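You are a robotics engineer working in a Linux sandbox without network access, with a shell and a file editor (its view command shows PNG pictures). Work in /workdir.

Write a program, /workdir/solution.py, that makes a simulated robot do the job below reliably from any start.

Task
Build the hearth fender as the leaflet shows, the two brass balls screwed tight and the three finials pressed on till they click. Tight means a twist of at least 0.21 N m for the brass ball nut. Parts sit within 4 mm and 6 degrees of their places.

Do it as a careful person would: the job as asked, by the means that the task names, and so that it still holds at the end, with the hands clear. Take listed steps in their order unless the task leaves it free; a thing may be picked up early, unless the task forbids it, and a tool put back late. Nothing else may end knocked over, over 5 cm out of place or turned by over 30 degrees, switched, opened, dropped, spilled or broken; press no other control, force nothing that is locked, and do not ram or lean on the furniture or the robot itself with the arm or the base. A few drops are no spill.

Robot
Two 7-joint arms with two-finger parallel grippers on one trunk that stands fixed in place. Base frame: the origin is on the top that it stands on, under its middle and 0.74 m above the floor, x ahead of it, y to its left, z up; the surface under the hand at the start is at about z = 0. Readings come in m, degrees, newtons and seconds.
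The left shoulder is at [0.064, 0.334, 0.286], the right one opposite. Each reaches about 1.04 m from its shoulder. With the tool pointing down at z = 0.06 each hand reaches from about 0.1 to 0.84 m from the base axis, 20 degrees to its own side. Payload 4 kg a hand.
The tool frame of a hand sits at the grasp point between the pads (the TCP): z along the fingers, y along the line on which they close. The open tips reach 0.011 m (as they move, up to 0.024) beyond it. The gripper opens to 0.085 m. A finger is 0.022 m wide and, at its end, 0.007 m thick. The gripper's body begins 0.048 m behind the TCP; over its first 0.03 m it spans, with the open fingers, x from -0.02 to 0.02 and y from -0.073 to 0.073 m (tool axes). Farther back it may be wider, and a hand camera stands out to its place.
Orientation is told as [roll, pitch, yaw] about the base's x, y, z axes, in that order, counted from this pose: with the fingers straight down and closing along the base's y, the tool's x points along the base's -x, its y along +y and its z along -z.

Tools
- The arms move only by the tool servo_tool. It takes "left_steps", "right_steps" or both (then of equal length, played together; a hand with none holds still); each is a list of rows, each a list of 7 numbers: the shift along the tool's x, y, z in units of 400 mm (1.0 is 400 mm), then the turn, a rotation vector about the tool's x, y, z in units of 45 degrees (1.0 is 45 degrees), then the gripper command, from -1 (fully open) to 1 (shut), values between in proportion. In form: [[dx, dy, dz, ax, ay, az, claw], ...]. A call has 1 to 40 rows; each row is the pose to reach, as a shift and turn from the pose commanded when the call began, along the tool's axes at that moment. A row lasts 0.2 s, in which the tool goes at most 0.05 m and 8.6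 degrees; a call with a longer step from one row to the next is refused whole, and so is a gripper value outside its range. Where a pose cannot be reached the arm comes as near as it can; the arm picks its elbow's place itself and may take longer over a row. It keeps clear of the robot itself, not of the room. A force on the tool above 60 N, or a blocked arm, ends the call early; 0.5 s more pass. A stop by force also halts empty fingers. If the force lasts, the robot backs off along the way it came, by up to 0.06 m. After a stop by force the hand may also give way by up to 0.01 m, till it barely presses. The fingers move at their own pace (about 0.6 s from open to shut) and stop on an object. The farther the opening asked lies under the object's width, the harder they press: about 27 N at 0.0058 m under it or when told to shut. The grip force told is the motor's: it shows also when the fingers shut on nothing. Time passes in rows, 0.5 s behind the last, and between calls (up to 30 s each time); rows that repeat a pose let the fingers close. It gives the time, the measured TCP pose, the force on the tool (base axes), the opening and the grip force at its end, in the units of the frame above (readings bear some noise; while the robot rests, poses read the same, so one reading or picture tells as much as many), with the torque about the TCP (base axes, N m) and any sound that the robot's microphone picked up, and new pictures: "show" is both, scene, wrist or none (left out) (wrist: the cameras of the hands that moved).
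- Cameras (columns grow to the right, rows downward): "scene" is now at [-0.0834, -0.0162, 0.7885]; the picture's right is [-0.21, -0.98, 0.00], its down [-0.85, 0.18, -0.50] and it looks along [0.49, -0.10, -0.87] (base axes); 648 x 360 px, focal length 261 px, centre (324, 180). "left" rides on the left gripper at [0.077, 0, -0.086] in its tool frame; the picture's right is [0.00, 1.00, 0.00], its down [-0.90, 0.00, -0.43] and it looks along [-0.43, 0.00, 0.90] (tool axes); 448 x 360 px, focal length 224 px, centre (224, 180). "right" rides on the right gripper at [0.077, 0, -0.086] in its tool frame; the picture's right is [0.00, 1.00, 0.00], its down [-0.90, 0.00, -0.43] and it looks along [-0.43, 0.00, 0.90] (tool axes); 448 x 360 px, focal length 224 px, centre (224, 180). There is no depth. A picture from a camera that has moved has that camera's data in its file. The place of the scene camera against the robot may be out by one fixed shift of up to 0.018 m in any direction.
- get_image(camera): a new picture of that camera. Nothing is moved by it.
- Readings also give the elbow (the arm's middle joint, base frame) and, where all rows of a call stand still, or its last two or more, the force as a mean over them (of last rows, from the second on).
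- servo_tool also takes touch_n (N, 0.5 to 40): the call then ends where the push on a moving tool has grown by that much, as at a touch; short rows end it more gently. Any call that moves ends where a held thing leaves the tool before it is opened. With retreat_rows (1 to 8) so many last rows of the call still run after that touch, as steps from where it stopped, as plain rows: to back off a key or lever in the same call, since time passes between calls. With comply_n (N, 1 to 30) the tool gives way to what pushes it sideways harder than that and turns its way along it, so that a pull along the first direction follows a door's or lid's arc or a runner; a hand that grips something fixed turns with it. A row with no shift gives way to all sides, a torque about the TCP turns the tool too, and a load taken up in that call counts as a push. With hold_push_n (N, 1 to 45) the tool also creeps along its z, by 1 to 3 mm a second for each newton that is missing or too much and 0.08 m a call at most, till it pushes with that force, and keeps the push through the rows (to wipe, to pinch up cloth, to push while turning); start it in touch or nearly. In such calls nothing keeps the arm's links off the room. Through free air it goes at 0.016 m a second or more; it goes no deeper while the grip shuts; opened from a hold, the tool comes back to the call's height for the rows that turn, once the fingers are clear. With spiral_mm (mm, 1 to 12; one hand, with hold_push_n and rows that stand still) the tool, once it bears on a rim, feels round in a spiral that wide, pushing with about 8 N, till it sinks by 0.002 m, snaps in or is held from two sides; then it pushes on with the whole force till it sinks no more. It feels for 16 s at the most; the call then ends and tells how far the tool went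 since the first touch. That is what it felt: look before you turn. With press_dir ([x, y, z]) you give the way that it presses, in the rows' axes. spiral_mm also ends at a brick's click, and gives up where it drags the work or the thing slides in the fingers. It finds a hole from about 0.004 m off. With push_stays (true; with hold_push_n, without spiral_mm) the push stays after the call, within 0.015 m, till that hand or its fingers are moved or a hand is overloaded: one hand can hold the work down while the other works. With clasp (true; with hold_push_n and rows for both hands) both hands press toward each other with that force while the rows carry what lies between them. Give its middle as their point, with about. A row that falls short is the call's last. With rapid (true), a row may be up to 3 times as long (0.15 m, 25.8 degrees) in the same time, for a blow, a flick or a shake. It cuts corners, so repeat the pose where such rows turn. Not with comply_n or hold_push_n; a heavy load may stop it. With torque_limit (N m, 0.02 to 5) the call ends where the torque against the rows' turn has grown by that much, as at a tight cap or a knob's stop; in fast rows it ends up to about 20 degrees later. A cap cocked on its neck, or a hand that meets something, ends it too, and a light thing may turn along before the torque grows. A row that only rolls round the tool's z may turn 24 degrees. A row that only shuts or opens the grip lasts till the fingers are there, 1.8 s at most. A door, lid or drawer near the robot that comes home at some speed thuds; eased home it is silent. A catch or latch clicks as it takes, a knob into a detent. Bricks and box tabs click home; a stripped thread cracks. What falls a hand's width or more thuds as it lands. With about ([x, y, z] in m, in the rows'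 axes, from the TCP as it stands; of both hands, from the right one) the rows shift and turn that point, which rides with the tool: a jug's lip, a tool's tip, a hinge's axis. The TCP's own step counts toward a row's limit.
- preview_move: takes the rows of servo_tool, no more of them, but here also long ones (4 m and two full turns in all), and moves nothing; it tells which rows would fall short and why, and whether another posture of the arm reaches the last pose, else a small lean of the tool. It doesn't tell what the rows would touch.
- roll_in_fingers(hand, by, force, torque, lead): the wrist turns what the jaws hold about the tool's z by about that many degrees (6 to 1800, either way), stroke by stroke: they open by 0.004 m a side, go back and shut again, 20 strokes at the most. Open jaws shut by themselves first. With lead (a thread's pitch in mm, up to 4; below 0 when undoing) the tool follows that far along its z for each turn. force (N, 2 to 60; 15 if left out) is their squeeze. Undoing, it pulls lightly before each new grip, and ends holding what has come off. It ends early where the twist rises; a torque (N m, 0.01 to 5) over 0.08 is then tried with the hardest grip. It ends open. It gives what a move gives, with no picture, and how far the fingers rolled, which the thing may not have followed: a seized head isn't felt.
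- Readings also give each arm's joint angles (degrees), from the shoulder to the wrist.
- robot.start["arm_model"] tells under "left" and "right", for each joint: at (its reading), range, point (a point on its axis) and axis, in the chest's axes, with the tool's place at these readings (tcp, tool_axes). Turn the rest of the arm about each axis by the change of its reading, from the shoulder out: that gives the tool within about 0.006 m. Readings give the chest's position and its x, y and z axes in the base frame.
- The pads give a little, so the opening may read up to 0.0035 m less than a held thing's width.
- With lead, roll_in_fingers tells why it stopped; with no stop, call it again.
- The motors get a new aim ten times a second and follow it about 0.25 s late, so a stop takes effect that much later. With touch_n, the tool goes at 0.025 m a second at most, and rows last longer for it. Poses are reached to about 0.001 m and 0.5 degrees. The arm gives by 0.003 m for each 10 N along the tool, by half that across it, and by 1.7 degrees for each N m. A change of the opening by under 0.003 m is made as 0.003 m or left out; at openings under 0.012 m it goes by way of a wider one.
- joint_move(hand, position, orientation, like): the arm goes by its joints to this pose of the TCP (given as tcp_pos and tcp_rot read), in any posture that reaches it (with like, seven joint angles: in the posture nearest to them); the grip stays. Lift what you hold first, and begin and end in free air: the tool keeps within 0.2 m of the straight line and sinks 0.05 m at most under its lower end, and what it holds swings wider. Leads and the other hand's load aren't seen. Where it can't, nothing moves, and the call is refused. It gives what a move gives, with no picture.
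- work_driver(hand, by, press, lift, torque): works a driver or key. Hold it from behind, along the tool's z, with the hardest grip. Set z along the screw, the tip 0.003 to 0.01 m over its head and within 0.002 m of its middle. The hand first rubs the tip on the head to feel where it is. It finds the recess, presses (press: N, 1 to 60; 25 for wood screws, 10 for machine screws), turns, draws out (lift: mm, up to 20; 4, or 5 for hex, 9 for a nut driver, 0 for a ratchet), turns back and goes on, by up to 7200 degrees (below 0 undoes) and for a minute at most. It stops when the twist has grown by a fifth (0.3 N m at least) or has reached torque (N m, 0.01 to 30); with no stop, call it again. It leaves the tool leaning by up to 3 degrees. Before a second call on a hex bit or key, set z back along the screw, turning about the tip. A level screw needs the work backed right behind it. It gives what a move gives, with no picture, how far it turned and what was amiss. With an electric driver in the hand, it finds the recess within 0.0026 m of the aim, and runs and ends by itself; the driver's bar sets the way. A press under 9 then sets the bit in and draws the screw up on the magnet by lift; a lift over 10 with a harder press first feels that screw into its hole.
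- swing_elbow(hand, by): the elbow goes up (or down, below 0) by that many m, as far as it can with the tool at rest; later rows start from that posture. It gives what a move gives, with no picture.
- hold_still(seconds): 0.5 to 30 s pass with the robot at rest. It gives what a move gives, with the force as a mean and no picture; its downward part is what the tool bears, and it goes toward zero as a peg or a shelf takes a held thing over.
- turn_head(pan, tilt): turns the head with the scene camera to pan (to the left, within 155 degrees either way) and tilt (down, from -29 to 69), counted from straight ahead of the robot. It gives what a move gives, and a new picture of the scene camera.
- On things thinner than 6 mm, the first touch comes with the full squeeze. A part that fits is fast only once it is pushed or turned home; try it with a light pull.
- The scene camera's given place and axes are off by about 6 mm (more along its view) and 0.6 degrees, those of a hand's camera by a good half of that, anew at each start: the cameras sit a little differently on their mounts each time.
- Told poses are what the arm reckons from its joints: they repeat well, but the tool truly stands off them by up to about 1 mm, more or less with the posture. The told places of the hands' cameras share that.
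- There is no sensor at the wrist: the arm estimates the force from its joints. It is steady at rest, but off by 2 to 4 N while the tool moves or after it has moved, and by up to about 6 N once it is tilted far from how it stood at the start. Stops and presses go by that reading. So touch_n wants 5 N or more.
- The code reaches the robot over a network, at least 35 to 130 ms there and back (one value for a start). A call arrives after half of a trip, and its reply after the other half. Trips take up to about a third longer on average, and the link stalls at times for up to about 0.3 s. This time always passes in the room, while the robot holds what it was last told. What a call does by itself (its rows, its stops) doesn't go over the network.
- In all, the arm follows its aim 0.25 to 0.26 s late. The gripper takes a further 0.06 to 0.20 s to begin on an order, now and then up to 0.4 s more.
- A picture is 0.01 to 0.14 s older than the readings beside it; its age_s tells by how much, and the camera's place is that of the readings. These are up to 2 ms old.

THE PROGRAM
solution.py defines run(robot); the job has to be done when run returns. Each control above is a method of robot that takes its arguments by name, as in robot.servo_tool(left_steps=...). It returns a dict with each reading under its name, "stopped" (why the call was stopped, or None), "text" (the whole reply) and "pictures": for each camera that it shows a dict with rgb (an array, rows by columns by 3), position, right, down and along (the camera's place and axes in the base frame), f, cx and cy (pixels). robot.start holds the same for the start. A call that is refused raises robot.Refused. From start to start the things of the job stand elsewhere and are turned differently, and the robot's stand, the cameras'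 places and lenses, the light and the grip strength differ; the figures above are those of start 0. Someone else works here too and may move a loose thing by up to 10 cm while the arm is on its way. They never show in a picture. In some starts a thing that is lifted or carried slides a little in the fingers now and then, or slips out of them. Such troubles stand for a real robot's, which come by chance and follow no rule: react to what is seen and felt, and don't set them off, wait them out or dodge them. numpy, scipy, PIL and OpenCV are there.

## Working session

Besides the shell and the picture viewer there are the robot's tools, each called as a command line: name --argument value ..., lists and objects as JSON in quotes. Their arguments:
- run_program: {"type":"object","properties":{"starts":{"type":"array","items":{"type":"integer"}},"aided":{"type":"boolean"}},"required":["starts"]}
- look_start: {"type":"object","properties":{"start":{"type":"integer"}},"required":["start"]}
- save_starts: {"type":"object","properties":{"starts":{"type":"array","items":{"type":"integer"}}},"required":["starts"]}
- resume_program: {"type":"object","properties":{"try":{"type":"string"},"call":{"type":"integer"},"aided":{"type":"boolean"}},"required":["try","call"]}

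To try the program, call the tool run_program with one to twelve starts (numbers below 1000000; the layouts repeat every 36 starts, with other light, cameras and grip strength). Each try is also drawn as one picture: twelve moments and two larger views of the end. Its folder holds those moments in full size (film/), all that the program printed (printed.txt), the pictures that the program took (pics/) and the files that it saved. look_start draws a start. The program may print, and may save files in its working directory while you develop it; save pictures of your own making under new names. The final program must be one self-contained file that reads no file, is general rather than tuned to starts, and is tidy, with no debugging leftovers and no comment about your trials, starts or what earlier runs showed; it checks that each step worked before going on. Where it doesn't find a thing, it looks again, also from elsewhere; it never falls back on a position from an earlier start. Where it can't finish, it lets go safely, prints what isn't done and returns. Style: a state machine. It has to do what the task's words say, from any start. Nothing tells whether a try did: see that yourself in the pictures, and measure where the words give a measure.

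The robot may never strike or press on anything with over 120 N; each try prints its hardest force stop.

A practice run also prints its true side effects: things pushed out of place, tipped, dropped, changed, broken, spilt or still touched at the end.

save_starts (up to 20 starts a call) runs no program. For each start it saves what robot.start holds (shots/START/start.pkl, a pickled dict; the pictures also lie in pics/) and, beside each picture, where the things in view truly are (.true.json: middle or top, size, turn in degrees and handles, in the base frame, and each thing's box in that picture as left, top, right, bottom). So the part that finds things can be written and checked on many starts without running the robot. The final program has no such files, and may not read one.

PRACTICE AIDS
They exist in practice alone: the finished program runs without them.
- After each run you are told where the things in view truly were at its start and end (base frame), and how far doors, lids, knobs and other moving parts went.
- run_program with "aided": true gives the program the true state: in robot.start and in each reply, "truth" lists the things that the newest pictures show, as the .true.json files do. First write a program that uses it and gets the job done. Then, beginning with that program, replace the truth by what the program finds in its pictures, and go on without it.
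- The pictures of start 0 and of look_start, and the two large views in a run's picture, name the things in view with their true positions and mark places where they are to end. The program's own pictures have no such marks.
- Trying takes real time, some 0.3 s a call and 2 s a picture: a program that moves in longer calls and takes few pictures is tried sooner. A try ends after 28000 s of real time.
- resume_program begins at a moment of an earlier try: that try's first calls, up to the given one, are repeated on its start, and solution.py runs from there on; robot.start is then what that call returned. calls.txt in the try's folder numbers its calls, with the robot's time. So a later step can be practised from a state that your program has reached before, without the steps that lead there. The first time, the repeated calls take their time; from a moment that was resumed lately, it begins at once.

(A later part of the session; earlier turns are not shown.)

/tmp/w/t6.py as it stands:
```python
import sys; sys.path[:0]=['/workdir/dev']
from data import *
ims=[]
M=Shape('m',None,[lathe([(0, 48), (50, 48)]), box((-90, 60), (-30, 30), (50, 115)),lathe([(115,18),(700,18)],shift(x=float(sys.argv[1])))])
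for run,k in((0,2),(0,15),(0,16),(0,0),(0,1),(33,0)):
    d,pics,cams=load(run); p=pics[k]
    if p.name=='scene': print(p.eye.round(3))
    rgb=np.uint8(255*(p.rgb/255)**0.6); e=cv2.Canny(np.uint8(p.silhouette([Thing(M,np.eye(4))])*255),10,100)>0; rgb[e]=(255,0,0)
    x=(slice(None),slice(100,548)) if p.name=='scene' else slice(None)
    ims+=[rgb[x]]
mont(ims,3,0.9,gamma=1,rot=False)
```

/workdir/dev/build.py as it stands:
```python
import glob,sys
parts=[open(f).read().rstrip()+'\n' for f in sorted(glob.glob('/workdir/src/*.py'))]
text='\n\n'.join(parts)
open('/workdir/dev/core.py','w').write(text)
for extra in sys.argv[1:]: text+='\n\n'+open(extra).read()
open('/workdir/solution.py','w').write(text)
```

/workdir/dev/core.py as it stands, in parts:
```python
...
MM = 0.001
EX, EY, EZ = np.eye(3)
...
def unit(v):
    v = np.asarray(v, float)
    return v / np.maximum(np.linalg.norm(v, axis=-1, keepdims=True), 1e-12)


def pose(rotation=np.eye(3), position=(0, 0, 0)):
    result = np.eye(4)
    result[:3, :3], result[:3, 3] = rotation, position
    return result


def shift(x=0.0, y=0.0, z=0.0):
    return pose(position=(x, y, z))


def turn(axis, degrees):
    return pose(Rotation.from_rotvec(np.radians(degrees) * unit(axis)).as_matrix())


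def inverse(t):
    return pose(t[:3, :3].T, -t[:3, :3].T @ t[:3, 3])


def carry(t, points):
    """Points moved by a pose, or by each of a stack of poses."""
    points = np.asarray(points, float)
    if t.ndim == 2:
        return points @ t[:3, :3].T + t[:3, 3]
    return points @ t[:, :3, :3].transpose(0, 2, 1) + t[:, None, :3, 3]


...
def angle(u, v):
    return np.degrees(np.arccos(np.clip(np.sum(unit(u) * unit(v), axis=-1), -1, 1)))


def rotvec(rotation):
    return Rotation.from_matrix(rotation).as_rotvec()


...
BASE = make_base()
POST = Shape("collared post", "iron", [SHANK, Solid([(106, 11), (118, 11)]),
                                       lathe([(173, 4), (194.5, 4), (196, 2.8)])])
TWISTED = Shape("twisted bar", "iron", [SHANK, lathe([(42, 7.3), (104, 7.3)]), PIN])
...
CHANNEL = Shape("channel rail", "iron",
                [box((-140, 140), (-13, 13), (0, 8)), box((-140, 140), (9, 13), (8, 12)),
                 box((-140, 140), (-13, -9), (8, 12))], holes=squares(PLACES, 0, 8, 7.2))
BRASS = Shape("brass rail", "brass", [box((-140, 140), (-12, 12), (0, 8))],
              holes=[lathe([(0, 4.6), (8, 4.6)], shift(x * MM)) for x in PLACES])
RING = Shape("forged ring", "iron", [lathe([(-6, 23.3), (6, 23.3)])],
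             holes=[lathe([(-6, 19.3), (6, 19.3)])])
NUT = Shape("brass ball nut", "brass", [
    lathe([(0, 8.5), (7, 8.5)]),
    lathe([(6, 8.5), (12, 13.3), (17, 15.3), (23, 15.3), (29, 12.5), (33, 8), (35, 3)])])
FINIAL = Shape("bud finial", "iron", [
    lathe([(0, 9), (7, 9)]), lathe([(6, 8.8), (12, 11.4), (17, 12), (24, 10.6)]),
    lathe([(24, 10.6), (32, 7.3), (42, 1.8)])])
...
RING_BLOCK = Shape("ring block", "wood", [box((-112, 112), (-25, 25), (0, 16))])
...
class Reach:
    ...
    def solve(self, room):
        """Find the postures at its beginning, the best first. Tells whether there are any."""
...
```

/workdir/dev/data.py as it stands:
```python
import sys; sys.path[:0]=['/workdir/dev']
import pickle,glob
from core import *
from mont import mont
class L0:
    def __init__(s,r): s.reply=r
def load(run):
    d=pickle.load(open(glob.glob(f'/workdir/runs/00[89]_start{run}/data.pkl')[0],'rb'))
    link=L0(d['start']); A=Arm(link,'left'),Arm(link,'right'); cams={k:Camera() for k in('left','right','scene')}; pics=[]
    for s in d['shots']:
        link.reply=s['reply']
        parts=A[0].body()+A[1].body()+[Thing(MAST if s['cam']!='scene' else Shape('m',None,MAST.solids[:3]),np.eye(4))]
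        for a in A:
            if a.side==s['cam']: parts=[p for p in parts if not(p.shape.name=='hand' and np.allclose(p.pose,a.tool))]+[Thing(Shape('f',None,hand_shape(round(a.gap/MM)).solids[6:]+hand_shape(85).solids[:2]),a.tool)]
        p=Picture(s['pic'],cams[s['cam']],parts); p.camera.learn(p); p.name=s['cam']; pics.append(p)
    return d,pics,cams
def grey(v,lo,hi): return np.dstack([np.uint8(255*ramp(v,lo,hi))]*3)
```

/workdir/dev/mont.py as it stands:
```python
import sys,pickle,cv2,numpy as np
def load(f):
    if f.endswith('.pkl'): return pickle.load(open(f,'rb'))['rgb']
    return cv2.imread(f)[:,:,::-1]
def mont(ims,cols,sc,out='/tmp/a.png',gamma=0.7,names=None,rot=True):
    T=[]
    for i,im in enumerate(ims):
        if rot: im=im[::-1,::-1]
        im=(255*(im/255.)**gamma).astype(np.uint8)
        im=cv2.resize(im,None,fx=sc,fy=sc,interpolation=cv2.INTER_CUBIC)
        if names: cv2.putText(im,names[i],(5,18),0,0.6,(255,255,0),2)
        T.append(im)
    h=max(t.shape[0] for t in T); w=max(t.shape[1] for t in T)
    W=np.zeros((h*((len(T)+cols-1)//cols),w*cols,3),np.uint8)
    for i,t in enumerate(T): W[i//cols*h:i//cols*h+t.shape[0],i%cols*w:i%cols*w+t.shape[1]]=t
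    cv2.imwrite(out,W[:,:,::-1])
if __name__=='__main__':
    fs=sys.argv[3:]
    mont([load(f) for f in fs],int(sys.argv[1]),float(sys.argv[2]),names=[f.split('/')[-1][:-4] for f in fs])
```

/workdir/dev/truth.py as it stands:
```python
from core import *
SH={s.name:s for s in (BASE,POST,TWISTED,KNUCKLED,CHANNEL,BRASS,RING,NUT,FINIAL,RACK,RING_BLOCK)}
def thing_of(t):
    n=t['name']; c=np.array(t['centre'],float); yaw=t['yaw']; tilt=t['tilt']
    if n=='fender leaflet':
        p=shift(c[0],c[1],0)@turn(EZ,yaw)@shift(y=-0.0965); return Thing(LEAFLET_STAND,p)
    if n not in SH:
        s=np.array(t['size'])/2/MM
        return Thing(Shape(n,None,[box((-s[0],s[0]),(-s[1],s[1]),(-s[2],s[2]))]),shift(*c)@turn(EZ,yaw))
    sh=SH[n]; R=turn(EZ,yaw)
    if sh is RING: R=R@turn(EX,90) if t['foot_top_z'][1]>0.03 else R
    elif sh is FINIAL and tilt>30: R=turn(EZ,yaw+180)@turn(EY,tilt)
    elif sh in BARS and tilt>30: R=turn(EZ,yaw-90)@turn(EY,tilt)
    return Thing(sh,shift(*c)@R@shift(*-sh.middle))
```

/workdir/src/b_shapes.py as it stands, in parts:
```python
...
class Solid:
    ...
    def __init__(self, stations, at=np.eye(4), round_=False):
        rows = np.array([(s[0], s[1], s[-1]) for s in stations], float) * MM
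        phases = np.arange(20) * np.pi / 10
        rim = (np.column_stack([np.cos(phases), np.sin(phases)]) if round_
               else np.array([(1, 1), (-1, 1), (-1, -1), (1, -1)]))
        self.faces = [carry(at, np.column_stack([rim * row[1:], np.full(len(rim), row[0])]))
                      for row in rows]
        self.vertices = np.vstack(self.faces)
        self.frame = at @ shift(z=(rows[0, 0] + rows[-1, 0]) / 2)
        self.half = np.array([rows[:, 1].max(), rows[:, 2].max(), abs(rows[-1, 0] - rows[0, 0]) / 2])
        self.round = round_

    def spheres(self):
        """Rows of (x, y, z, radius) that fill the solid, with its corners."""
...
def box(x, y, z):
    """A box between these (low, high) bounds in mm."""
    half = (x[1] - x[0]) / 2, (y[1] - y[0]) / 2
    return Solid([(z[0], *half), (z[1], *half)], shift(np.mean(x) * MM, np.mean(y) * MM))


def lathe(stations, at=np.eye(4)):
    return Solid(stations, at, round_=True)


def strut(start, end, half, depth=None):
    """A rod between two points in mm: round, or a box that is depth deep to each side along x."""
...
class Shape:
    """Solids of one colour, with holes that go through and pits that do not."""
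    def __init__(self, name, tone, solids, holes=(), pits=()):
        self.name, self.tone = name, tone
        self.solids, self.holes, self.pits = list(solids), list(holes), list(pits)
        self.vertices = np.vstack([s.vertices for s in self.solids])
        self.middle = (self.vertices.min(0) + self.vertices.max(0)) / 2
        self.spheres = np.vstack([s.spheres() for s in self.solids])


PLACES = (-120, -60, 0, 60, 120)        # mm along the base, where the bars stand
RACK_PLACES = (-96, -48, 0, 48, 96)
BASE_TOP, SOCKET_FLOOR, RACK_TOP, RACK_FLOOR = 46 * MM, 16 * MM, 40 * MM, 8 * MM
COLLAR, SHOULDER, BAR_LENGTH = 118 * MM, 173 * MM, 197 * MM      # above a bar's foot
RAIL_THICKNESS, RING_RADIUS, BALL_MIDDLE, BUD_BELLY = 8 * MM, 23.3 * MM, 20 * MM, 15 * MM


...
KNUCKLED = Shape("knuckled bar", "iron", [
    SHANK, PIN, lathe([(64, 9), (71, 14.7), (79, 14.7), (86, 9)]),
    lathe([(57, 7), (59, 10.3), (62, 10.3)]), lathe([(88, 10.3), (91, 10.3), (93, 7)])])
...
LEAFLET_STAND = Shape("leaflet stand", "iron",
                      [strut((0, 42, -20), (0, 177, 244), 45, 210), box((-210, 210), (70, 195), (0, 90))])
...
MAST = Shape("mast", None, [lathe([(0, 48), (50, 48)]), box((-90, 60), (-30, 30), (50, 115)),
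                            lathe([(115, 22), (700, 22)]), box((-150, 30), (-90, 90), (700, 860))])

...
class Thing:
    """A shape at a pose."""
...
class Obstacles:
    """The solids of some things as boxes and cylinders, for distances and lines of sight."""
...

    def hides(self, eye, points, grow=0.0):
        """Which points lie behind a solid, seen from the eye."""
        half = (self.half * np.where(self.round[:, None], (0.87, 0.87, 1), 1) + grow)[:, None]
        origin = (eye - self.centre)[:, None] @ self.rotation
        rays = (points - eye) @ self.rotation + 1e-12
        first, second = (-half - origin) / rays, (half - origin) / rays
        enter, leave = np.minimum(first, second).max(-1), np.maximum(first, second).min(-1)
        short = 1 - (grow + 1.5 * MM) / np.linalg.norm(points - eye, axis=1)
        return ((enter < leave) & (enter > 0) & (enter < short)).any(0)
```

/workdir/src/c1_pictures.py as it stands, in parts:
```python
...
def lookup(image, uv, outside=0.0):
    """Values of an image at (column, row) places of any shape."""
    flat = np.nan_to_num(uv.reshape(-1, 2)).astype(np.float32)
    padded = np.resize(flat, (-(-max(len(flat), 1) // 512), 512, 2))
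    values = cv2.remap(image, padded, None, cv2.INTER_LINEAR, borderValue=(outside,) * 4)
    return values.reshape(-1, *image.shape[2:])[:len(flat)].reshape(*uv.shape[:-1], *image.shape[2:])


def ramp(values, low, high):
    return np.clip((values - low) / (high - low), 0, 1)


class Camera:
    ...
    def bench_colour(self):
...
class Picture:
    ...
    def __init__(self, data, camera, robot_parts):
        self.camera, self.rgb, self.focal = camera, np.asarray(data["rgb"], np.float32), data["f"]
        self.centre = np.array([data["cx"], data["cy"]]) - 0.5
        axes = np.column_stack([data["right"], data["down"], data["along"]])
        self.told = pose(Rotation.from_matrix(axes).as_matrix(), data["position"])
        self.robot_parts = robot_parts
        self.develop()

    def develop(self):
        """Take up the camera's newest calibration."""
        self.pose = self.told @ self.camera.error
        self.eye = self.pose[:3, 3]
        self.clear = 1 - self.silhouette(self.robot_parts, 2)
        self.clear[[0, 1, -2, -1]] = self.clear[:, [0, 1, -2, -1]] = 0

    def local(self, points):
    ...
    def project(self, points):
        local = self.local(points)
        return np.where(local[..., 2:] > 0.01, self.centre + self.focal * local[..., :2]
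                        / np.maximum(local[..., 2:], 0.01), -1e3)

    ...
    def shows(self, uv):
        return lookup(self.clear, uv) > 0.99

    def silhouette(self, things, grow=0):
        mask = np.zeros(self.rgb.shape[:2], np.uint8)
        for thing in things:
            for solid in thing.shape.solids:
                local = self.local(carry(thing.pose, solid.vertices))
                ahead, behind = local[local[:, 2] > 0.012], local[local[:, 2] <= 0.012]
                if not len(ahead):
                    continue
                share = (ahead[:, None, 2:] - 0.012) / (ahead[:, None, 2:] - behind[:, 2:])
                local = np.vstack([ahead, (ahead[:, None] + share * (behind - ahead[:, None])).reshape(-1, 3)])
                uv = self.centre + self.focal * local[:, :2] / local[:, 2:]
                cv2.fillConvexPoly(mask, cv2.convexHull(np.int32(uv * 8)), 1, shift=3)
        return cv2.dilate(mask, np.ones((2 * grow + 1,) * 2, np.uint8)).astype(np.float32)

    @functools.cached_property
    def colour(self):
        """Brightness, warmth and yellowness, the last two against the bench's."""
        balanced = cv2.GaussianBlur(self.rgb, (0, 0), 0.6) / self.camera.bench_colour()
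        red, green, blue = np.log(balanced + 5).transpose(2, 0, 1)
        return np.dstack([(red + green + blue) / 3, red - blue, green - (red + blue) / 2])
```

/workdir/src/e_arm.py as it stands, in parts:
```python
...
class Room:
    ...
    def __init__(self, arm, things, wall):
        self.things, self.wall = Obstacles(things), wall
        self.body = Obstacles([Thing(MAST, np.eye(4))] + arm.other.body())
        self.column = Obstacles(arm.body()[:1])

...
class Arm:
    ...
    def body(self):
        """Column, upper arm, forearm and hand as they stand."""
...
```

View /tmp/a.png

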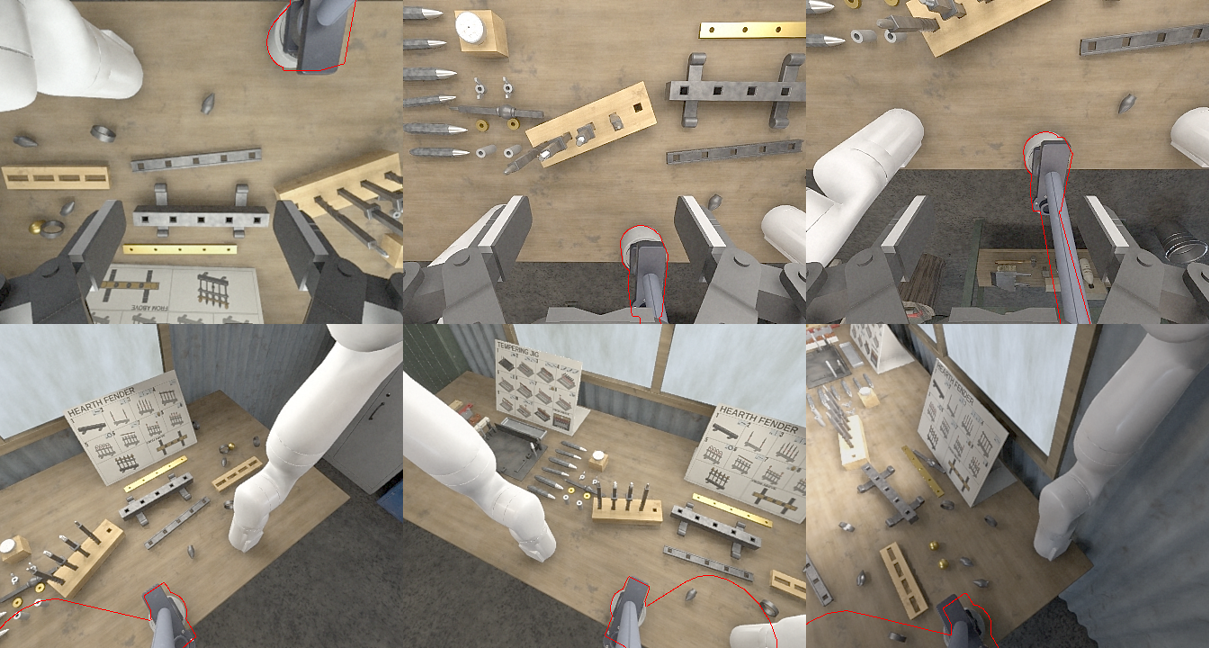

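```bash
cd /workdir && sed -i 's/lathe(\[(115,18),(700,18)\],shift(x=float(sys.argv\[1\])))/strut((-15,0,110),(-160,0,700),18)/' /tmp/w/t6.py && python3 /tmp/w/t6.py >/dev/null
```

```text
(no output)
```

View /tmp/a.png

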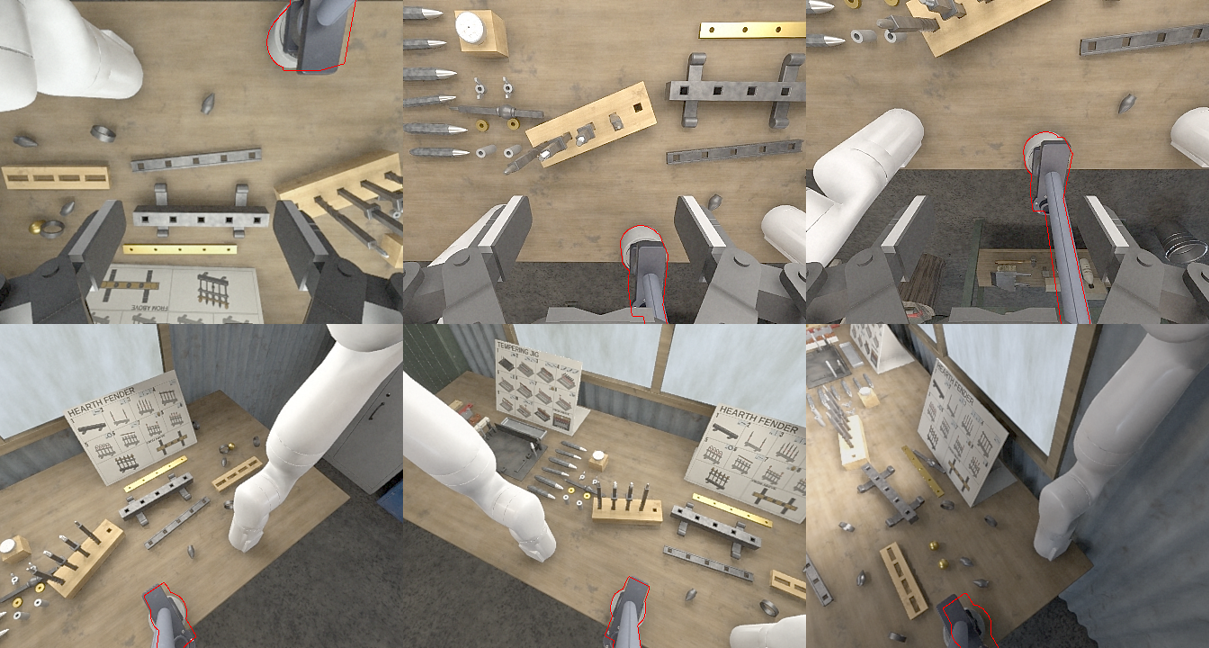

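```bash
cd /workdir && python3 - <<'EOF'
p='/workdir/src/b_shapes.py'
s=open(p).read()
s=s.replace("""                            lathe([(115, 22), (700, 22)]), box((-150, 30), (-90, 90), (700, 860))])""",
"""                            strut((-15, 0, 110), (-160, 0, 700), 19)])
HEAD = Shape("head", None, [box((-250, -50), (-100, 100), (700, 860))])""")
s=s.replace("""        self.round = round_

""","""        self.round, self.rows = round_, rows - (rows[[0, -1], 0].mean(), 0, 0)
        last = len(self.vertices) - 4
        self.creases = [] if round_ else [pair for k in range(4) for pair in (
            (k, (k + 1) % 4), (last + k, last + (k + 1) % 4), (last - 4 + k, last + k))]

    def distance(self, points):
        \"\"\"About how far the points lie outside, below zero inside.\"\"\"
        x, y, z = carry(inverse(self.frame), points).T
        wide, deep = (np.interp(z, self.rows[:, 0], self.rows[:, k]) for k in (1, 2))
        aside = np.hypot(x, y) - wide if self.round else np.maximum(np.abs(x) - wide, np.abs(y) - deep)
        return np.maximum(aside, np.abs(z) - self.half[2])

""")
s=s.replace("""        self.spheres = np.vstack([s.spheres() for s in self.solids])

""","""        self.spheres = np.vstack([s.spheres() for s in self.solids])

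    def distance(self, points):
        outside = np.min([s.distance(points) for s in self.solids], 0)
        for hole in self.holes:
            outside = np.maximum(outside, -hole.distance(points * (1, 1, 0) + hole.frame[2, 3] * EZ).clip(None, 3 * MM))
        return outside

""")
s=s.replace("""    def hides(self, eye, points, grow=0.0):
        \"\"\"Which points lie behind a solid, seen from the eye.\"\"\"
        half = (self.half * np.where(self.round[:, None], (0.87, 0.87, 1), 1) + grow)[:, None]
        origin = (eye - self.centre)[:, None] @ self.rotation
        rays = (points - eye) @ self.rotation + 1e-12
        first, second = (-half - origin) / rays, (half - origin) / rays
        enter, leave = np.minimum(first, second).max(-1), np.maximum(first, second).min(-1)
        short = 1 - (grow + 1.5 * MM) / np.linalg.norm(points - eye, axis=1)
        return ((enter < leave) & (enter > 0) & (enter < short)).any(0)""",
"""    def hides(self, eye, points, grow=0.0):
        \"\"\"For each solid, which points lie behind it, seen from the eye.\"\"\"
        hidden = np.zeros((len(self.half), len(points)), bool)
        if not hidden.size:
            return hidden
        view, to_solids = unit(unit(points - eye).mean(0)), self.centre - eye
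        size = np.linalg.norm(self.half + grow, axis=1) / np.linalg.norm(to_solids, axis=1)
        near = (size > 1) | (angle(to_solids, view) - np.degrees(np.arcsin(size.clip(0, 1)))
                             < angle(points - eye, view).max())
        half = (self.half * np.where(self.round[:, None], (0.87, 0.87, 1), 1) + grow)[near, None]
        origin = -to_solids[near, None] @ self.rotation[near]
        rays = (points - eye) @ self.rotation[near] + 1e-12
        first, second = (-half - origin) / rays, (half - origin) / rays
        enter, leave = np.minimum(first, second).max(-1), np.maximum(first, second).min(-1)
        short = 1 - (grow + 1.5 * MM) / np.linalg.norm(points - eye, axis=1)
        hidden[near] = (enter < leave) & (enter > 0) & (enter < short)
        return hidden""")
s=s.replace("COLLAR, SHOULDER, BAR_LENGTH = 118 * MM, 173 * MM, 197 * MM","COLLAR, SHOULDER, BAR_LENGTH = 118 * MM, 174 * MM, 197 * MM")
open(p,'w').write(s)

p='/workdir/src/e_arm.py'
s=open(p).read()
s=s.replace("Obstacles([Thing(MAST, np.eye(4))] + arm.other.body())","Obstacles([Thing(MAST, np.eye(4)), Thing(HEAD, np.eye(4))] + arm.other.body())")
open(p,'w').write(s)

p='/workdir/src/c1_pictures.py'
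s=open(p).read()
s=s[:s.index("    @functools.cached_property")]
s=s.replace("""                cv2.fillConvexPoly(mask, cv2.convexHull(np.int32(uv * 8)), 1, shift=3)
        return cv2.dilate(mask, np.ones((2 * grow + 1,) * 2, np.uint8)).astype(np.float32)
""","""                cv2.fillConvexPoly(mask, cv2.convexHull(np.int32(uv * 8)), 1, shift=3)
        return cv2.dilate(mask, np.ones((2 * grow + 1,) * 2, np.uint8)).astype(np.float32)
""")
s+='''    @functools.cached_property
    def colour(self):
        """Brightness, and the excess of red and of green over the bench's hue."""
        red, green, blue = (cv2.GaussianBlur(self.rgb, (0, 0), 0.6) / self.camera.bench_colour()).transpose(2, 0, 1)
        return np.dstack([(red + green + blue) / 3, red - blue, green - (red + blue) / 2])

    @functools.cached_property
    def tones(self):
        """For each pixel, how much it looks like iron (or anything grey), brass, pale wood or the bare bench."""
        light = self.colour[..., 0]
        warm, yellow = (self.colour[..., k] / (light + 5) for k in (1, 2))
        glare = ramp(cv2.blur(self.rgb.max(-1), (3, 3)), 235, 252)
        brass = ramp(yellow + 0.1 * warm.clip(0, 0.6) + 0.04 * glare, 0.08, 0.15)
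        iron = ramp(-warm - 0.1 * glare, 0.12, 0.26) * ramp(-yellow, -0.07, -0.03)
        plain = (1 - iron) * (1 - brass) * self.clear
        small, share = (cv2.resize(image, None, fx=1 / 8, fy=1 / 8, interpolation=cv2.INTER_AREA)
                        for image in (light * plain, plain))
        filled = cv2.GaussianBlur(small, (0, 0), 3) / (cv2.GaussianBlur(share, (0, 0), 3) + 1e-6)
        small = np.where(share > 0.5, small / (share + 1e-6), filled).clip(1, 255).astype(np.uint8)
        usual = cv2.resize(cv2.medianBlur(small, 2 * int(0.013 * self.focal / self.eye[2]) + 3), light.shape[::-1])
        pale = np.log((light + 5) / (usual + 5.0)).clip(0, None)
        wood = ramp(warm.clip(0, None) / 0.25 + pale / 0.45, 0.55, 0.9) * (1 - iron) * (1 - brass)
        tones = {"iron": iron, "brass": brass, "wood": wood, "bench": (1 - iron) * (1 - brass) - wood}
        return {name: np.float32(image) for name, image in tones.items()}
'''
open(p,'w').write(s)
EOF
cat > src/c2_fitting.py <<'EOF'
# ----------------------------------------------------------------------------- fitting shapes to pictures

def freedom(x, y, z, roll, pitch, yaw):
    """How far a pose may be off along and about three axes, given in mm and degrees."""
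    return np.append(np.array([x, y, z]) * MM, np.radians([roll, pitch, yaw]))


ON_BENCH, ANY_WAY = freedom(20, 20, 0.3, 0.2, 0.2, 20), freedom(20, 20, 15, 15, 15, 20)
CAMERA_PLAY = freedom(4, 4, 4, 0.5, 0.5, 0.5)


def within(polygon, uv):
    """Which places lie in a convex polygon."""
    sides = np.roll(polygon, -1, 0) - polygon
    offsets = uv[:, None] - polygon
    turns = sides[:, 0] * offsets[..., 1] - sides[:, 1] * offsets[..., 0]
    return (turns >= 0).all(1) | (turns <= 0).all(1)


class Outline:
    """Points on the edges of a thing that a picture should show, with their outward normals in it."""

    def __init__(self, thing, picture, screens, most=350):
        self.thing, self.picture = thing, picture
        shape, ends, inward, owner, on_hull = thing.shape, [], [], [], []
        openings = []

        def add(points, pairs, sign, index, hull):
            for pair in pairs:
                ends.append(points[list(pair)])
                inward.append((*points.mean(0), sign))
                owner.append(index)
                on_hull.append(hull)

        for index, solid in enumerate(shape.solids):
            points = carry(thing.pose, solid.vertices)
            if picture.local(points)[:, 2].min() > 0.015:
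                hull = cv2.convexHull(np.float32(picture.project(points)), returnPoints=False).ravel()
                pairs = list(zip(hull, np.roll(hull, -1)))
                add(points, pairs, 1, index, True)
                taken = {frozenset(pair) for pair in pairs}
                add(points, [pair for pair in solid.creases if frozenset(pair) not in taken], 1, -1, False)
        for solid in shape.holes + shape.pits:
            rims = sorted((carry(thing.pose, face) for face in solid.faces),
                          key=lambda rim: np.linalg.norm(rim.mean(0) - picture.eye))
            if picture.local(np.vstack(rims))[:, 2].min() > 0.015:
                pairs = [(k - 1, k) for k in range(len(rims[0]))]
                add(rims[0], pairs, -1, 0, solid in shape.holes)
                if solid in shape.holes:
                    add(rims[1], pairs, -1, -2, True)
                    openings.append([picture.project(rim) for rim in rims])
        self.points, self.normals, self.outer = np.zeros((0, 3)), np.zeros((0, 2)), np.zeros(0, bool)
        self.wanted = 1
        if ends:
            self.sample(np.array(ends), np.array(inward), np.array(owner), np.array(on_hull), openings, screens, most)

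    def sample(self, ends, inward, owner, on_hull, openings, screens, most):
        picture, thing = self.picture, self.thing
        uv, depth = picture.project(ends), picture.local(ends)[..., 2]
        lengths = np.linalg.norm(uv[:, 1] - uv[:, 0], axis=1) + 1e-9
        total = np.cumsum(lengths)
        marks = np.arange(0.3, total[-1], max(1.5, total[-1] / (4 * most)))
        edge = np.searchsorted(total, marks)
        share = (1 - (total[edge] - marks) / lengths[edge])[:, None]
        place = uv[edge, 0] + share * (uv[edge, 1] - uv[edge, 0])
        share = share * depth[edge, :1] / (share * depth[edge, :1] + (1 - share) * depth[edge, 1:])
        points = ends[edge, 0] + share * (ends[edge, 1] - ends[edge, 0])
        normals = unit((uv[edge, 1] - uv[edge, 0])[:, ::-1] * (1, -1))
        away = np.sum(normals * (place - picture.project(inward[edge, :3])), 1)
        normals *= (np.where(away < 0, -1, 1) * inward[edge, 3])[:, None]
        owner, beyond = owner[edge], place + 1.3 * normals
        through = np.zeros(len(place), bool)
        for near, far in openings:
            through |= within(near, beyond) & within(far, beyond)
        outer = on_hull[edge] & ((lookup(picture.silhouette([thing]), beyond + 0.5 * normals) < 0.5) | through)
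        own = Obstacles([thing]).hides(picture.eye, points)
        own[owner.clip(0, None), np.arange(len(owner))] &= owner == -1
        joint = np.array([s.round for s in thing.shape.solids])[owner.clip(0, None)] & (inward[edge, 3] > 0)
        keep = outer | ~(own.any(0) | (owner == -2) | joint)
        self.wanted = max(1, (keep & outer).sum())
        keep &= picture.shows(place)
        keep[keep] = ~screens.hides(picture.eye, points[keep], MM).any(0)
        self.in_sight = (keep & outer).sum() / self.wanted
        keep = np.flatnonzero(keep)[::1 + int(keep.sum() / (1.5 * most))]
        self.points, self.normals, self.outer = carry(inverse(thing.pose), points[keep]), normals[keep], outer[keep]

    def profiles(self, offsets):
        """Along each normal: how strong an edge is there, and whether it parts the thing's tone from another."""
        picture = self.picture
        uv = picture.project(carry(self.thing.pose, self.points))[:, None] + offsets[:, None] * self.normals[:, None]
        step = 0.75 * self.normals[:, None]
        before, after = lookup(picture.colour, uv - step), lookup(picture.colour, uv + step)
        light = (before + after)[..., 0].mean(1, keepdims=True) / 2 + 12
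        strength = np.linalg.norm((after - before) * (1, 2, 4), axis=-1) / light * picture.shows(uv)
        tone = picture.tones[self.thing.shape.tone]
        return strength, lookup(tone, uv - 2 * step), lookup(tone, uv + 2 * step)

    def match(self, window):
        """For each point how far along its normal the best edge lies, and that edge's weight."""
        offsets = np.linspace(-2, 2, 17 + 8 * int(window / 3)) * window
        strength, inner, outer = self.profiles(offsets)
        kind = np.where(self.outer[:, None], 0.3 + 0.7 * inner * (1 - outer), 0.3)
        peak = (strength[:, 1:-1] >= strength[:, :-2]) & (strength[:, 1:-1] >= strength[:, 2:])
        worth = (kind * strength / (strength + 0.15))[:, 1:-1] * peak
        best = (worth * np.exp(-0.5 * (offsets[1:-1] / window) ** 2)).argmax(1)
        rows = np.arange(len(best))
        left, middle, right = (strength[rows, best + k] for k in range(3))
        fine = np.clip(0.5 * (right - left) / (2 * middle - left - right + 1e-9), -0.5, 0.5)
        return offsets[best + 1] + fine * (offsets[1] - offsets[0]), worth[rows, best] ** 1.5

    def slopes(self, frame):
        """How the points move along their normals when the thing shifts and turns in this frame."""
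        picture, points = self.picture, carry(self.thing.pose, self.points)
        local = picture.local(points)
        sideways = np.sum(self.normals * local[:, :2], 1) / local[:, 2]
        push = np.column_stack([self.normals, -sideways]) * picture.focal / local[:, 2:]
        push = push @ picture.pose[:3, :3].T @ frame[:3, :3]
        return np.hstack([push, np.cross(carry(inverse(frame), points), push)])


def nudge(step):
    return pose(Rotation.from_rotvec(step[3:]).as_matrix(), step[:3])


def adjust(things, pictures, play, slop, others=(), frame=None, cameras=()):
    """Move some things as one body, and the given cameras, till the edges in the pictures agree.

    play is the freedom in the frame; slop is how far off the edges are looked for. Gives the doubt that is left.
    """
    frame = shift(*np.mean([t.middle for t in things], 0)) if frame is None else frame
    starts, errors = [t.pose for t in things], [c.error for c in cameras]
    screens = [Obstacles([o for o in (*things, *others) if o is not t]) for t in things]
    spread_ = np.concatenate([play] + [CAMERA_PLAY] * len(cameras))
    state, normal = np.zeros(len(spread_)), np.diag(spread_ ** -2.0)
    for stage in (1, 0.5, 0.25, 0):
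        outlines = [Outline(t, p, s) for p in pictures for t, s in zip(things, screens)]
        for _ in range(3):
            normal, gradient = np.diag(spread_ ** -2.0), -state / spread_ ** 2
            for outline in (o for o in outlines if len(o.points)):
                picture = outline.picture
                window = max(1.1, stage * slop * picture.focal / np.linalg.norm(outline.thing.middle - picture.eye))
                miss, weight = outline.match(window)
                weight = weight / (1 + (miss / (0.6 * window)) ** 2) / (0.5 + 0.2 * window) ** 2
                slopes = np.hstack([outline.slopes(frame @ shift(*state[:3]))]
                                   + [-outline.slopes(picture.pose) * (c is picture.camera) for c in cameras])
                normal += slopes.T @ (weight[:, None] * slopes)
                gradient += slopes.T @ (weight * miss)
            state = state + np.linalg.solve(normal, gradient)
            for thing, start in zip(things, starts):
                thing.pose = frame @ nudge(state[:6]) @ inverse(frame) @ start
            for k, (camera, error) in enumerate(zip(cameras, errors)):
                camera.error = error @ nudge(state[6 * k + 6:6 * k + 12])
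            for picture in pictures:
                picture.develop()
    return np.sqrt(np.diag(np.linalg.inv(normal)))[:6]


def agreement(thing, pictures, others=(), bench=None):
    """The share of a thing's outline that the pictures bear out, and how many whole outlines they hold."""
    others = [o for o in others if o is not thing]
    screens, good, seen = Obstacles(others), 0.0, 0.0
    for picture in pictures:
        outline = Outline(thing, picture, screens)
        if outline.outer.sum() < 6:
            continue
        points = carry(thing.pose, outline.points)
        scale = max(1.0, 0.8 * MM * picture.focal / np.linalg.norm(thing.middle - picture.eye))
        strength, inner, outer = outline.profiles(np.linspace(-1, 1, 5) * scale)
        beyond = picture.project(points) + 2 * scale * outline.normals
        alike = [o for o in others if o.shape.tone == thing.shape.tone]
        blind = (lookup(picture.silhouette(alike, 1), beyond) > 0.5) | ~picture.shows(beyond)
        if bench is not None and thing.shape.tone == "iron":
            blind |= ~bench.behind(picture, beyond)
        parted = ramp((inner - outer).max(1), 0.15, 0.55)
        edged = ramp(strength.max(1), 0.08, 0.2) * inner.max(1)
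        weight = np.where(blind, 0.2, 1) * outline.outer * outline.in_sight / outline.outer.sum()
        good += np.sum(weight * np.where(blind, edged, parted))
        seen += weight.sum()
    return good / (seen + 0.02), seen
EOF
python3 - <<'EOF'
p='/workdir/src/c1_pictures.py'
s=open(p).read()
s=s.replace('''        self.robot_parts = robot_parts
        self.develop()
''','''        self.develop()
        self.clear = 1 - self.silhouette(robot_parts, 2)
        self.clear[[0, 1, -2, -1]] = self.clear[:, [0, 1, -2, -1]] = 0
''').replace('''        self.eye = self.pose[:3, 3]
        self.clear = 1 - self.silhouette(self.robot_parts, 2)
        self.clear[[0, 1, -2, -1]] = self.clear[:, [0, 1, -2, -1]] = 0
''','''        self.eye = self.pose[:3, 3]
''')
open(p,'w').write(s)
EOF
sed -i "s/Thing(MAST if s\['cam'\]!='scene' else Shape('m',None,MAST.solids\[:3\]),np.eye(4))/Thing(MAST,np.eye(4))/" dev/data.py
cat >> dev/data.py <<'EOF'
from truth import thing_of
def overlay(p,things,sc=3,box=None,others=None,gamma=0.6):
    im=np.uint8(255*(p.rgb/255)**gamma); im=cv2.resize(im,None,fx=sc,fy=sc,interpolation=cv2.INTER_CUBIC)
    for t in things:
        o=Outline(t,p,Obstacles([x for x in (others or things) if x is not t]))
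        for (u,v),k in zip((p.project(carry(t.pose,o.points))+0.5)*sc-0.5,o.outer):
            cv2.circle(im,(int(u*4),int(v*4)),3,(255,0,0) if k else (0,255,0),-1,shift=2)
    if box is not None:
        c=(p.project(box[0])+.5)*sc; im=cv2.getRectSubPix(im,(box[1],box[2]),(float(round(c[0])),float(round(c[1]))))
    return im
def views(t,pics,n=4):
    v=[]
    for p in pics:
        if p.name=='scene': continue
        s=p.shows(p.project(carry(t.pose,t.shape.vertices))).mean()
        if s>0.6: v.append((np.linalg.norm(t.middle-p.eye)/s,len(v),p))
    return [x[2] for x in sorted(v)[:n]]
EOF
python3 dev/build.py; cat > /tmp/w/t7.py <<'EOF'
import sys,time; sys.path[:0]=['/workdir/dev']
from data import *
d,pics,cams=load(0)
T=[thing_of(t) for t in d['truth']]
base=T[0]; true=base.pose.copy()
t0=time.time()
v=views(base,pics,8); print([p.name for p in v])
print(adjust([base],v,ON_BENCH,0.008,T,cameras=[cams['left'],cams['right']])*1000, time.time()-t0)
for p in pics: p.develop()
print((base.pose[:3,3]-true[:3,3]).round(4),[ (c.error[:3,3].round(4),np.degrees(rotvec(c.error[:3,:3])).round(2)) for c in cams.values()])
ims=[]
for t in T[1:]:
    if t.shape in(LEAFLET_STAND,): continue
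    m=t.middle; v=views(t,pics); t0=time.time()
    if t.shape is KNUCKLED: t.pose=shift(*m)@turn(EZ,86)@turn(EY,95)@shift(*-t.shape.middle)
    adjust([t],v,ON_BENCH,0.006,T); 
    print(t.shape.name,len(v),((t.middle-m)*1000).round(1),np.round(agreement(t,v,T),2),round(time.time()-t0,2))
T=[t for t in T if t.shape is not LEAFLET_STAND]
mont([overlay(pics[k],T,3)[:700] for k in (6,15)],1,1,gamma=1,rot=False)
EOF
python3 /tmp/w/t7.py
```

```text
['right', 'right', 'right', 'left', 'left', 'right']
[0.18709909 0.17418377 0.2984031  2.09614611 2.4423785  1.42985193] 0.25371336936950684
[0.0002 0.0007 0.    ] [(array([ 0.0009, -0.0002,  0.0022]), array([-0.21, -0.62,  0.09])), (array([ 0.0023, -0.0029,  0.006 ]), array([-0.35,  0.08,  0.01])), (array([0., 0., 0.]), array([0., 0., 0.]))]
collared post 2 [ 1.6  2.2 -0.3] [0.53 1.76] 0.05
twisted bar 4 [ 0.9  1.7 -0.4] [0.39 3.33] 0.09
knuckled bar 4 [ 0.7  2.  -0.2] [0.97 3.51] 0.09
twisted bar 2 [2.  3.5 0. ] [0.5  1.94] 0.03
collared post 1 [ 0.7  1.2 -0. ] [0.71 0.99] 0.02
channel rail 4 [1.  0.7 0.6] [0.97 3.98] 0.15
brass rail 4 [ 0.9 -0.4 -0.6] [0.52 4.  ] 0.16
forged ring 4 [ 0.4 -1.3 -0.2] [0.89 4.  ] 0.08
forged ring 3 [ 0.2 -1.6 -0. ] [0.89 3.  ] 0.06
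forged ring 4 [ 1.2 -0.7 -0. ] [0.86 2.39] 0.05
forged ring 4 [ 0.1 -1.7  0.1] [0.89 3.53] 0.05
bud finial 4 [-0.3  0.2 -0.2] [0.93 4.  ] 0.05
bud finial 4 [ 2.2 -0.7 -0. ] [0.97 4.  ] 0.05
brass ball nut 4 [ 0.3 -1.5 -0.3] [0.99 3.71] 0.04
ring block 4 [ 0.4 -1.3  0.1] [0.99 3.87] 0.06
bud finial 4 [ 0.6 -2.1 -0.1] [0.98 4.  ] 0.05
brass ball nut 4 [ 0.1 -1.1 -0.3] [0.99 4.  ] 0.04
```

View /tmp/a.png

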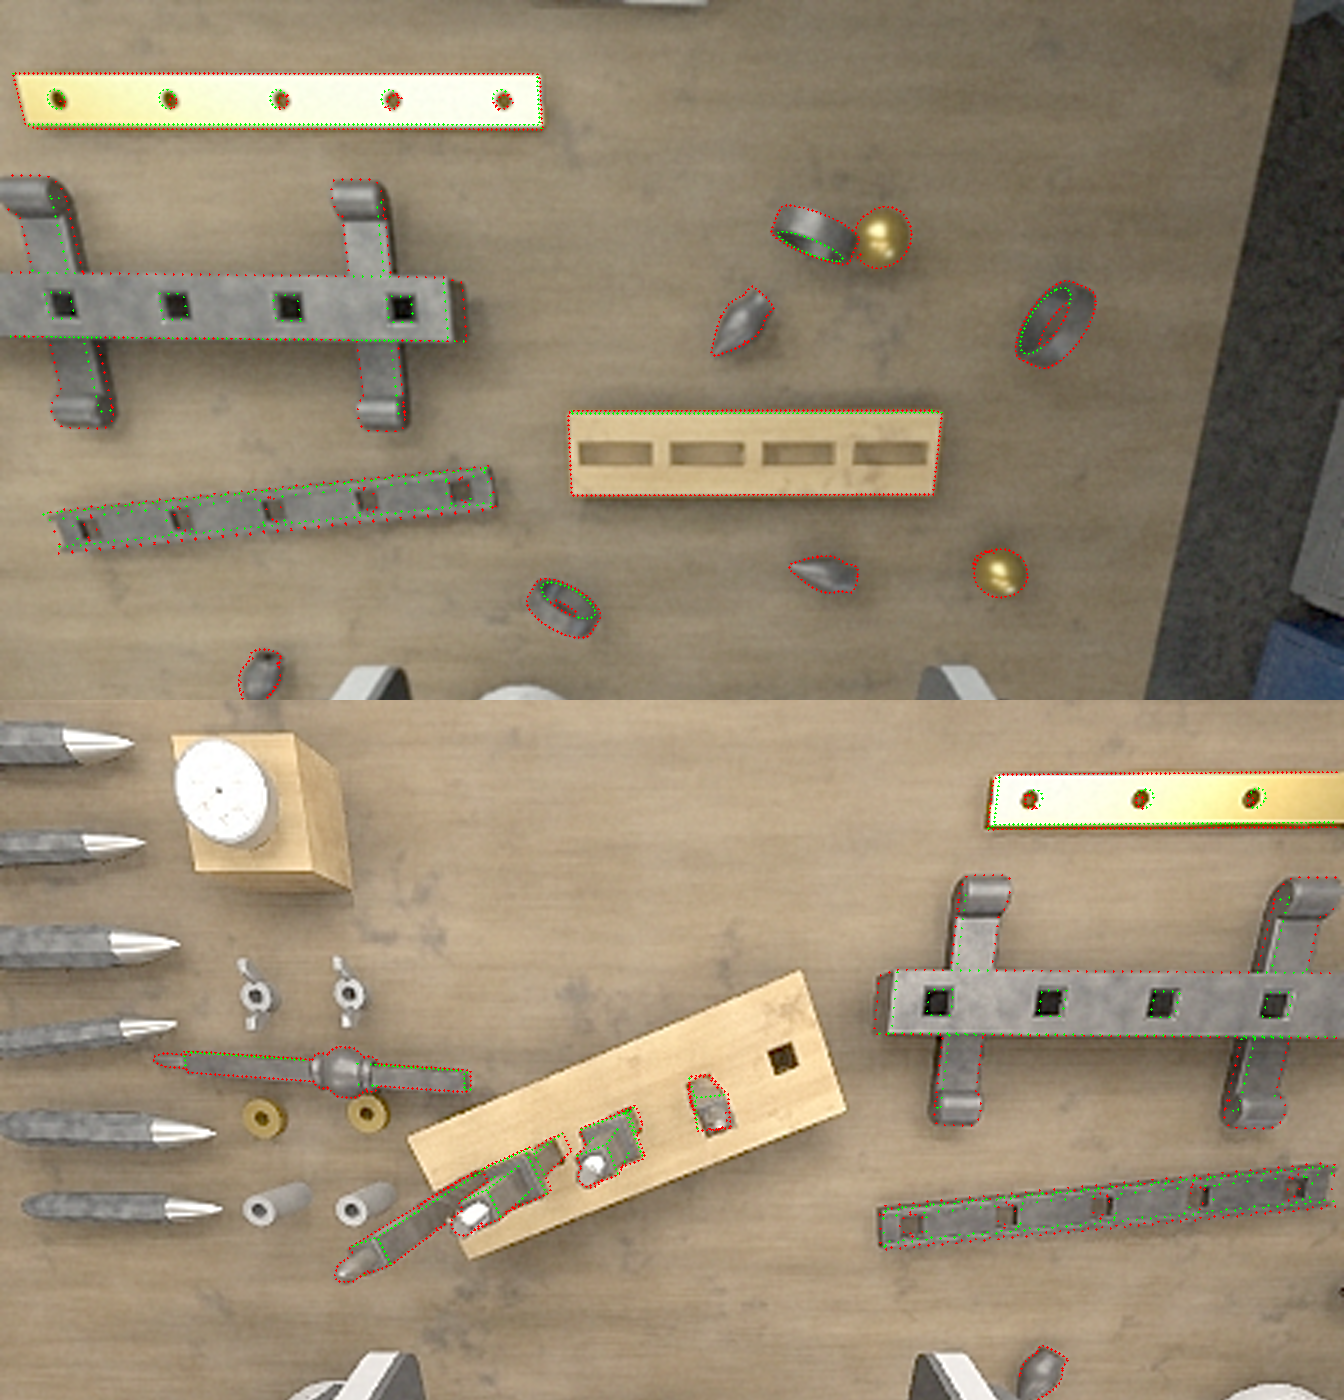

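```bash
cd /workdir && cat > /tmp/w/t8.py <<'EOF'
import sys,time; sys.path[:0]=['/workdir/dev']
from data import *
ims=[]
for run in (0,5,17,30):
    d,pics,cams=load(run); T=[thing_of(t) for t in d['truth']]
    t=[x for x in T if x.shape is POST][0]
    v=[p for p in pics if p.name!='scene' and p.shows(p.project(carry(t.pose,t.shape.vertices))).mean()>0.9]
    p=max(v,key=lambda p:np.ptp(p.project(carry(t.pose,t.shape.vertices)),axis=0).sum())
    c=tuple(p.project(t.middle).clip((100,85),(348,275)).round())
    w=p.colour[...,1]/(p.colour[...,0]+5)
    for im in(np.uint8(255*(p.rgb/255)**0.6),np.uint8(255*np.dstack([ramp(w,0,0.5),0*w,ramp(-w,0,0.4)])),np.uint8(255*np.dstack([p.tones['wood']+p.tones['brass'],p.tones['brass'],p.tones['iron']]).clip(0,1))):
        ims.append(cv2.getRectSubPix(im,(200,170),c))
mont(ims,6,1.4,gamma=1,rot=False)
EOF
python3 /tmp/w/t8.py
```

```text
(no output)
```

View /tmp/a.png

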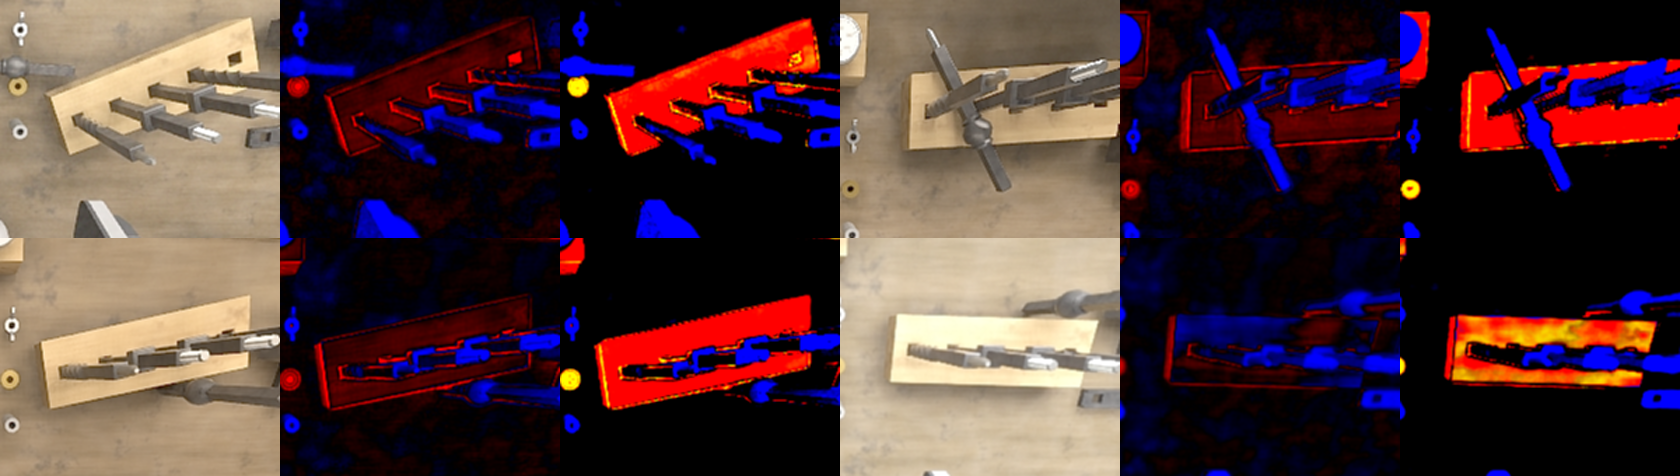

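```bash
cd /workdir && python3 - <<'EOF'
p='/workdir/src/c1_pictures.py'
s=open(p).read()
s=s.replace("        pale = np.log((light + 5) / (usual + 5.0)).clip(0, None)\n","        self.rel = np.log((light + 5) / (usual + 5.0)); pale = self.rel.clip(0, None)\n")
open(p,'w').write(s)
EOF
python3 dev/build.py; cat > /tmp/w/t9.py <<'EOF'
import sys,time; sys.path[:0]=['/workdir/dev']
from data import *
H={k:0 for k in('bar','bench','iron','brass','wood')}; H2=dict(H)
for run in (0,5,17,30,6,9,21,26,28,13,33):
    d,pics,cams=load(run); T=[thing_of(t) for t in d['truth']]; T=[t for t in T if t.shape.tone and t.shape is not LEAFLET_STAND]
    base=[t for t in T if t.shape is BASE][0]
    adjust([base],views(base,pics,8),ON_BENCH,0.008,T,cameras=[cams['left'],cams['right']])
    for p in pics[2:]:
        p.develop(); p.tones
        w,y=(p.colour[...,k]/(p.colour[...,0]+5) for k in(1,2))
        er=lambda m:cv2.erode(m,np.ones((3,3)))*p.clear>0.5
        bars=[t for t in T if t.shape in(POST,TWISTED)]; rest=[t for t in T if t not in bars]
        allm=p.silhouette(T,2); sb=p.silhouette(bars,2)
        sel=lambda *s:[t for t in T if t.shape in s]
        m=dict(bar=er(p.silhouette(bars))&(p.rel>-9),iron=er(p.silhouette(sel(CHANNEL,FINIAL,BASE))*(1-sb)),brass=er(p.silhouette(sel(BRASS,NUT))*(1-sb)),wood=er(p.silhouette(sel(RING_BLOCK))),
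               bench=er(p.silhouette(sel(BASE,RING,NUT,RING_BLOCK,CHANNEL),7)-allm)&(allm==0))
        for k in H:
            H[k]=H[k]+np.histogram2d(p.rel[m[k]],w[m[k]],bins=(100,100),range=((-1.8,1.5),(-0.8,1.0)))[0]
            H2[k]=H2[k]+np.histogram2d(y[m[k]],w[m[k]],bins=(100,100),range=((-0.15,0.35),(-0.8,1.0)))[0]
ims=[]
for G,rng,tk in((H,(-1.8,1.5),0.5),(H2,(-0.15,0.35),0.1)):
  for k,h in G.items():
    im=cv2.resize(grey(np.log1p(h/h.sum()*2e4),0,6)[::-1],None,fx=3.2,fy=3.2,interpolation=0)
    for w in np.arange(-0.6,1,0.2): im[::3,int((w+0.8)/1.8*320)]=(255,0,0) if abs(w)<.01 else (0,120,255)
    for r in np.arange(-3,4)*tk:
        if rng[0]<r<rng[1]: im[319-int((r-rng[0])/(rng[1]-rng[0])*320),::3]=(255,0,0) if abs(r)<.01 else (0,120,255)
    ims.append(im)
mont(ims,5,1,gamma=1,rot=False,names=list(H)*2)
EOF
python3 /tmp/w/t9.py
```

```text
(no output)
```

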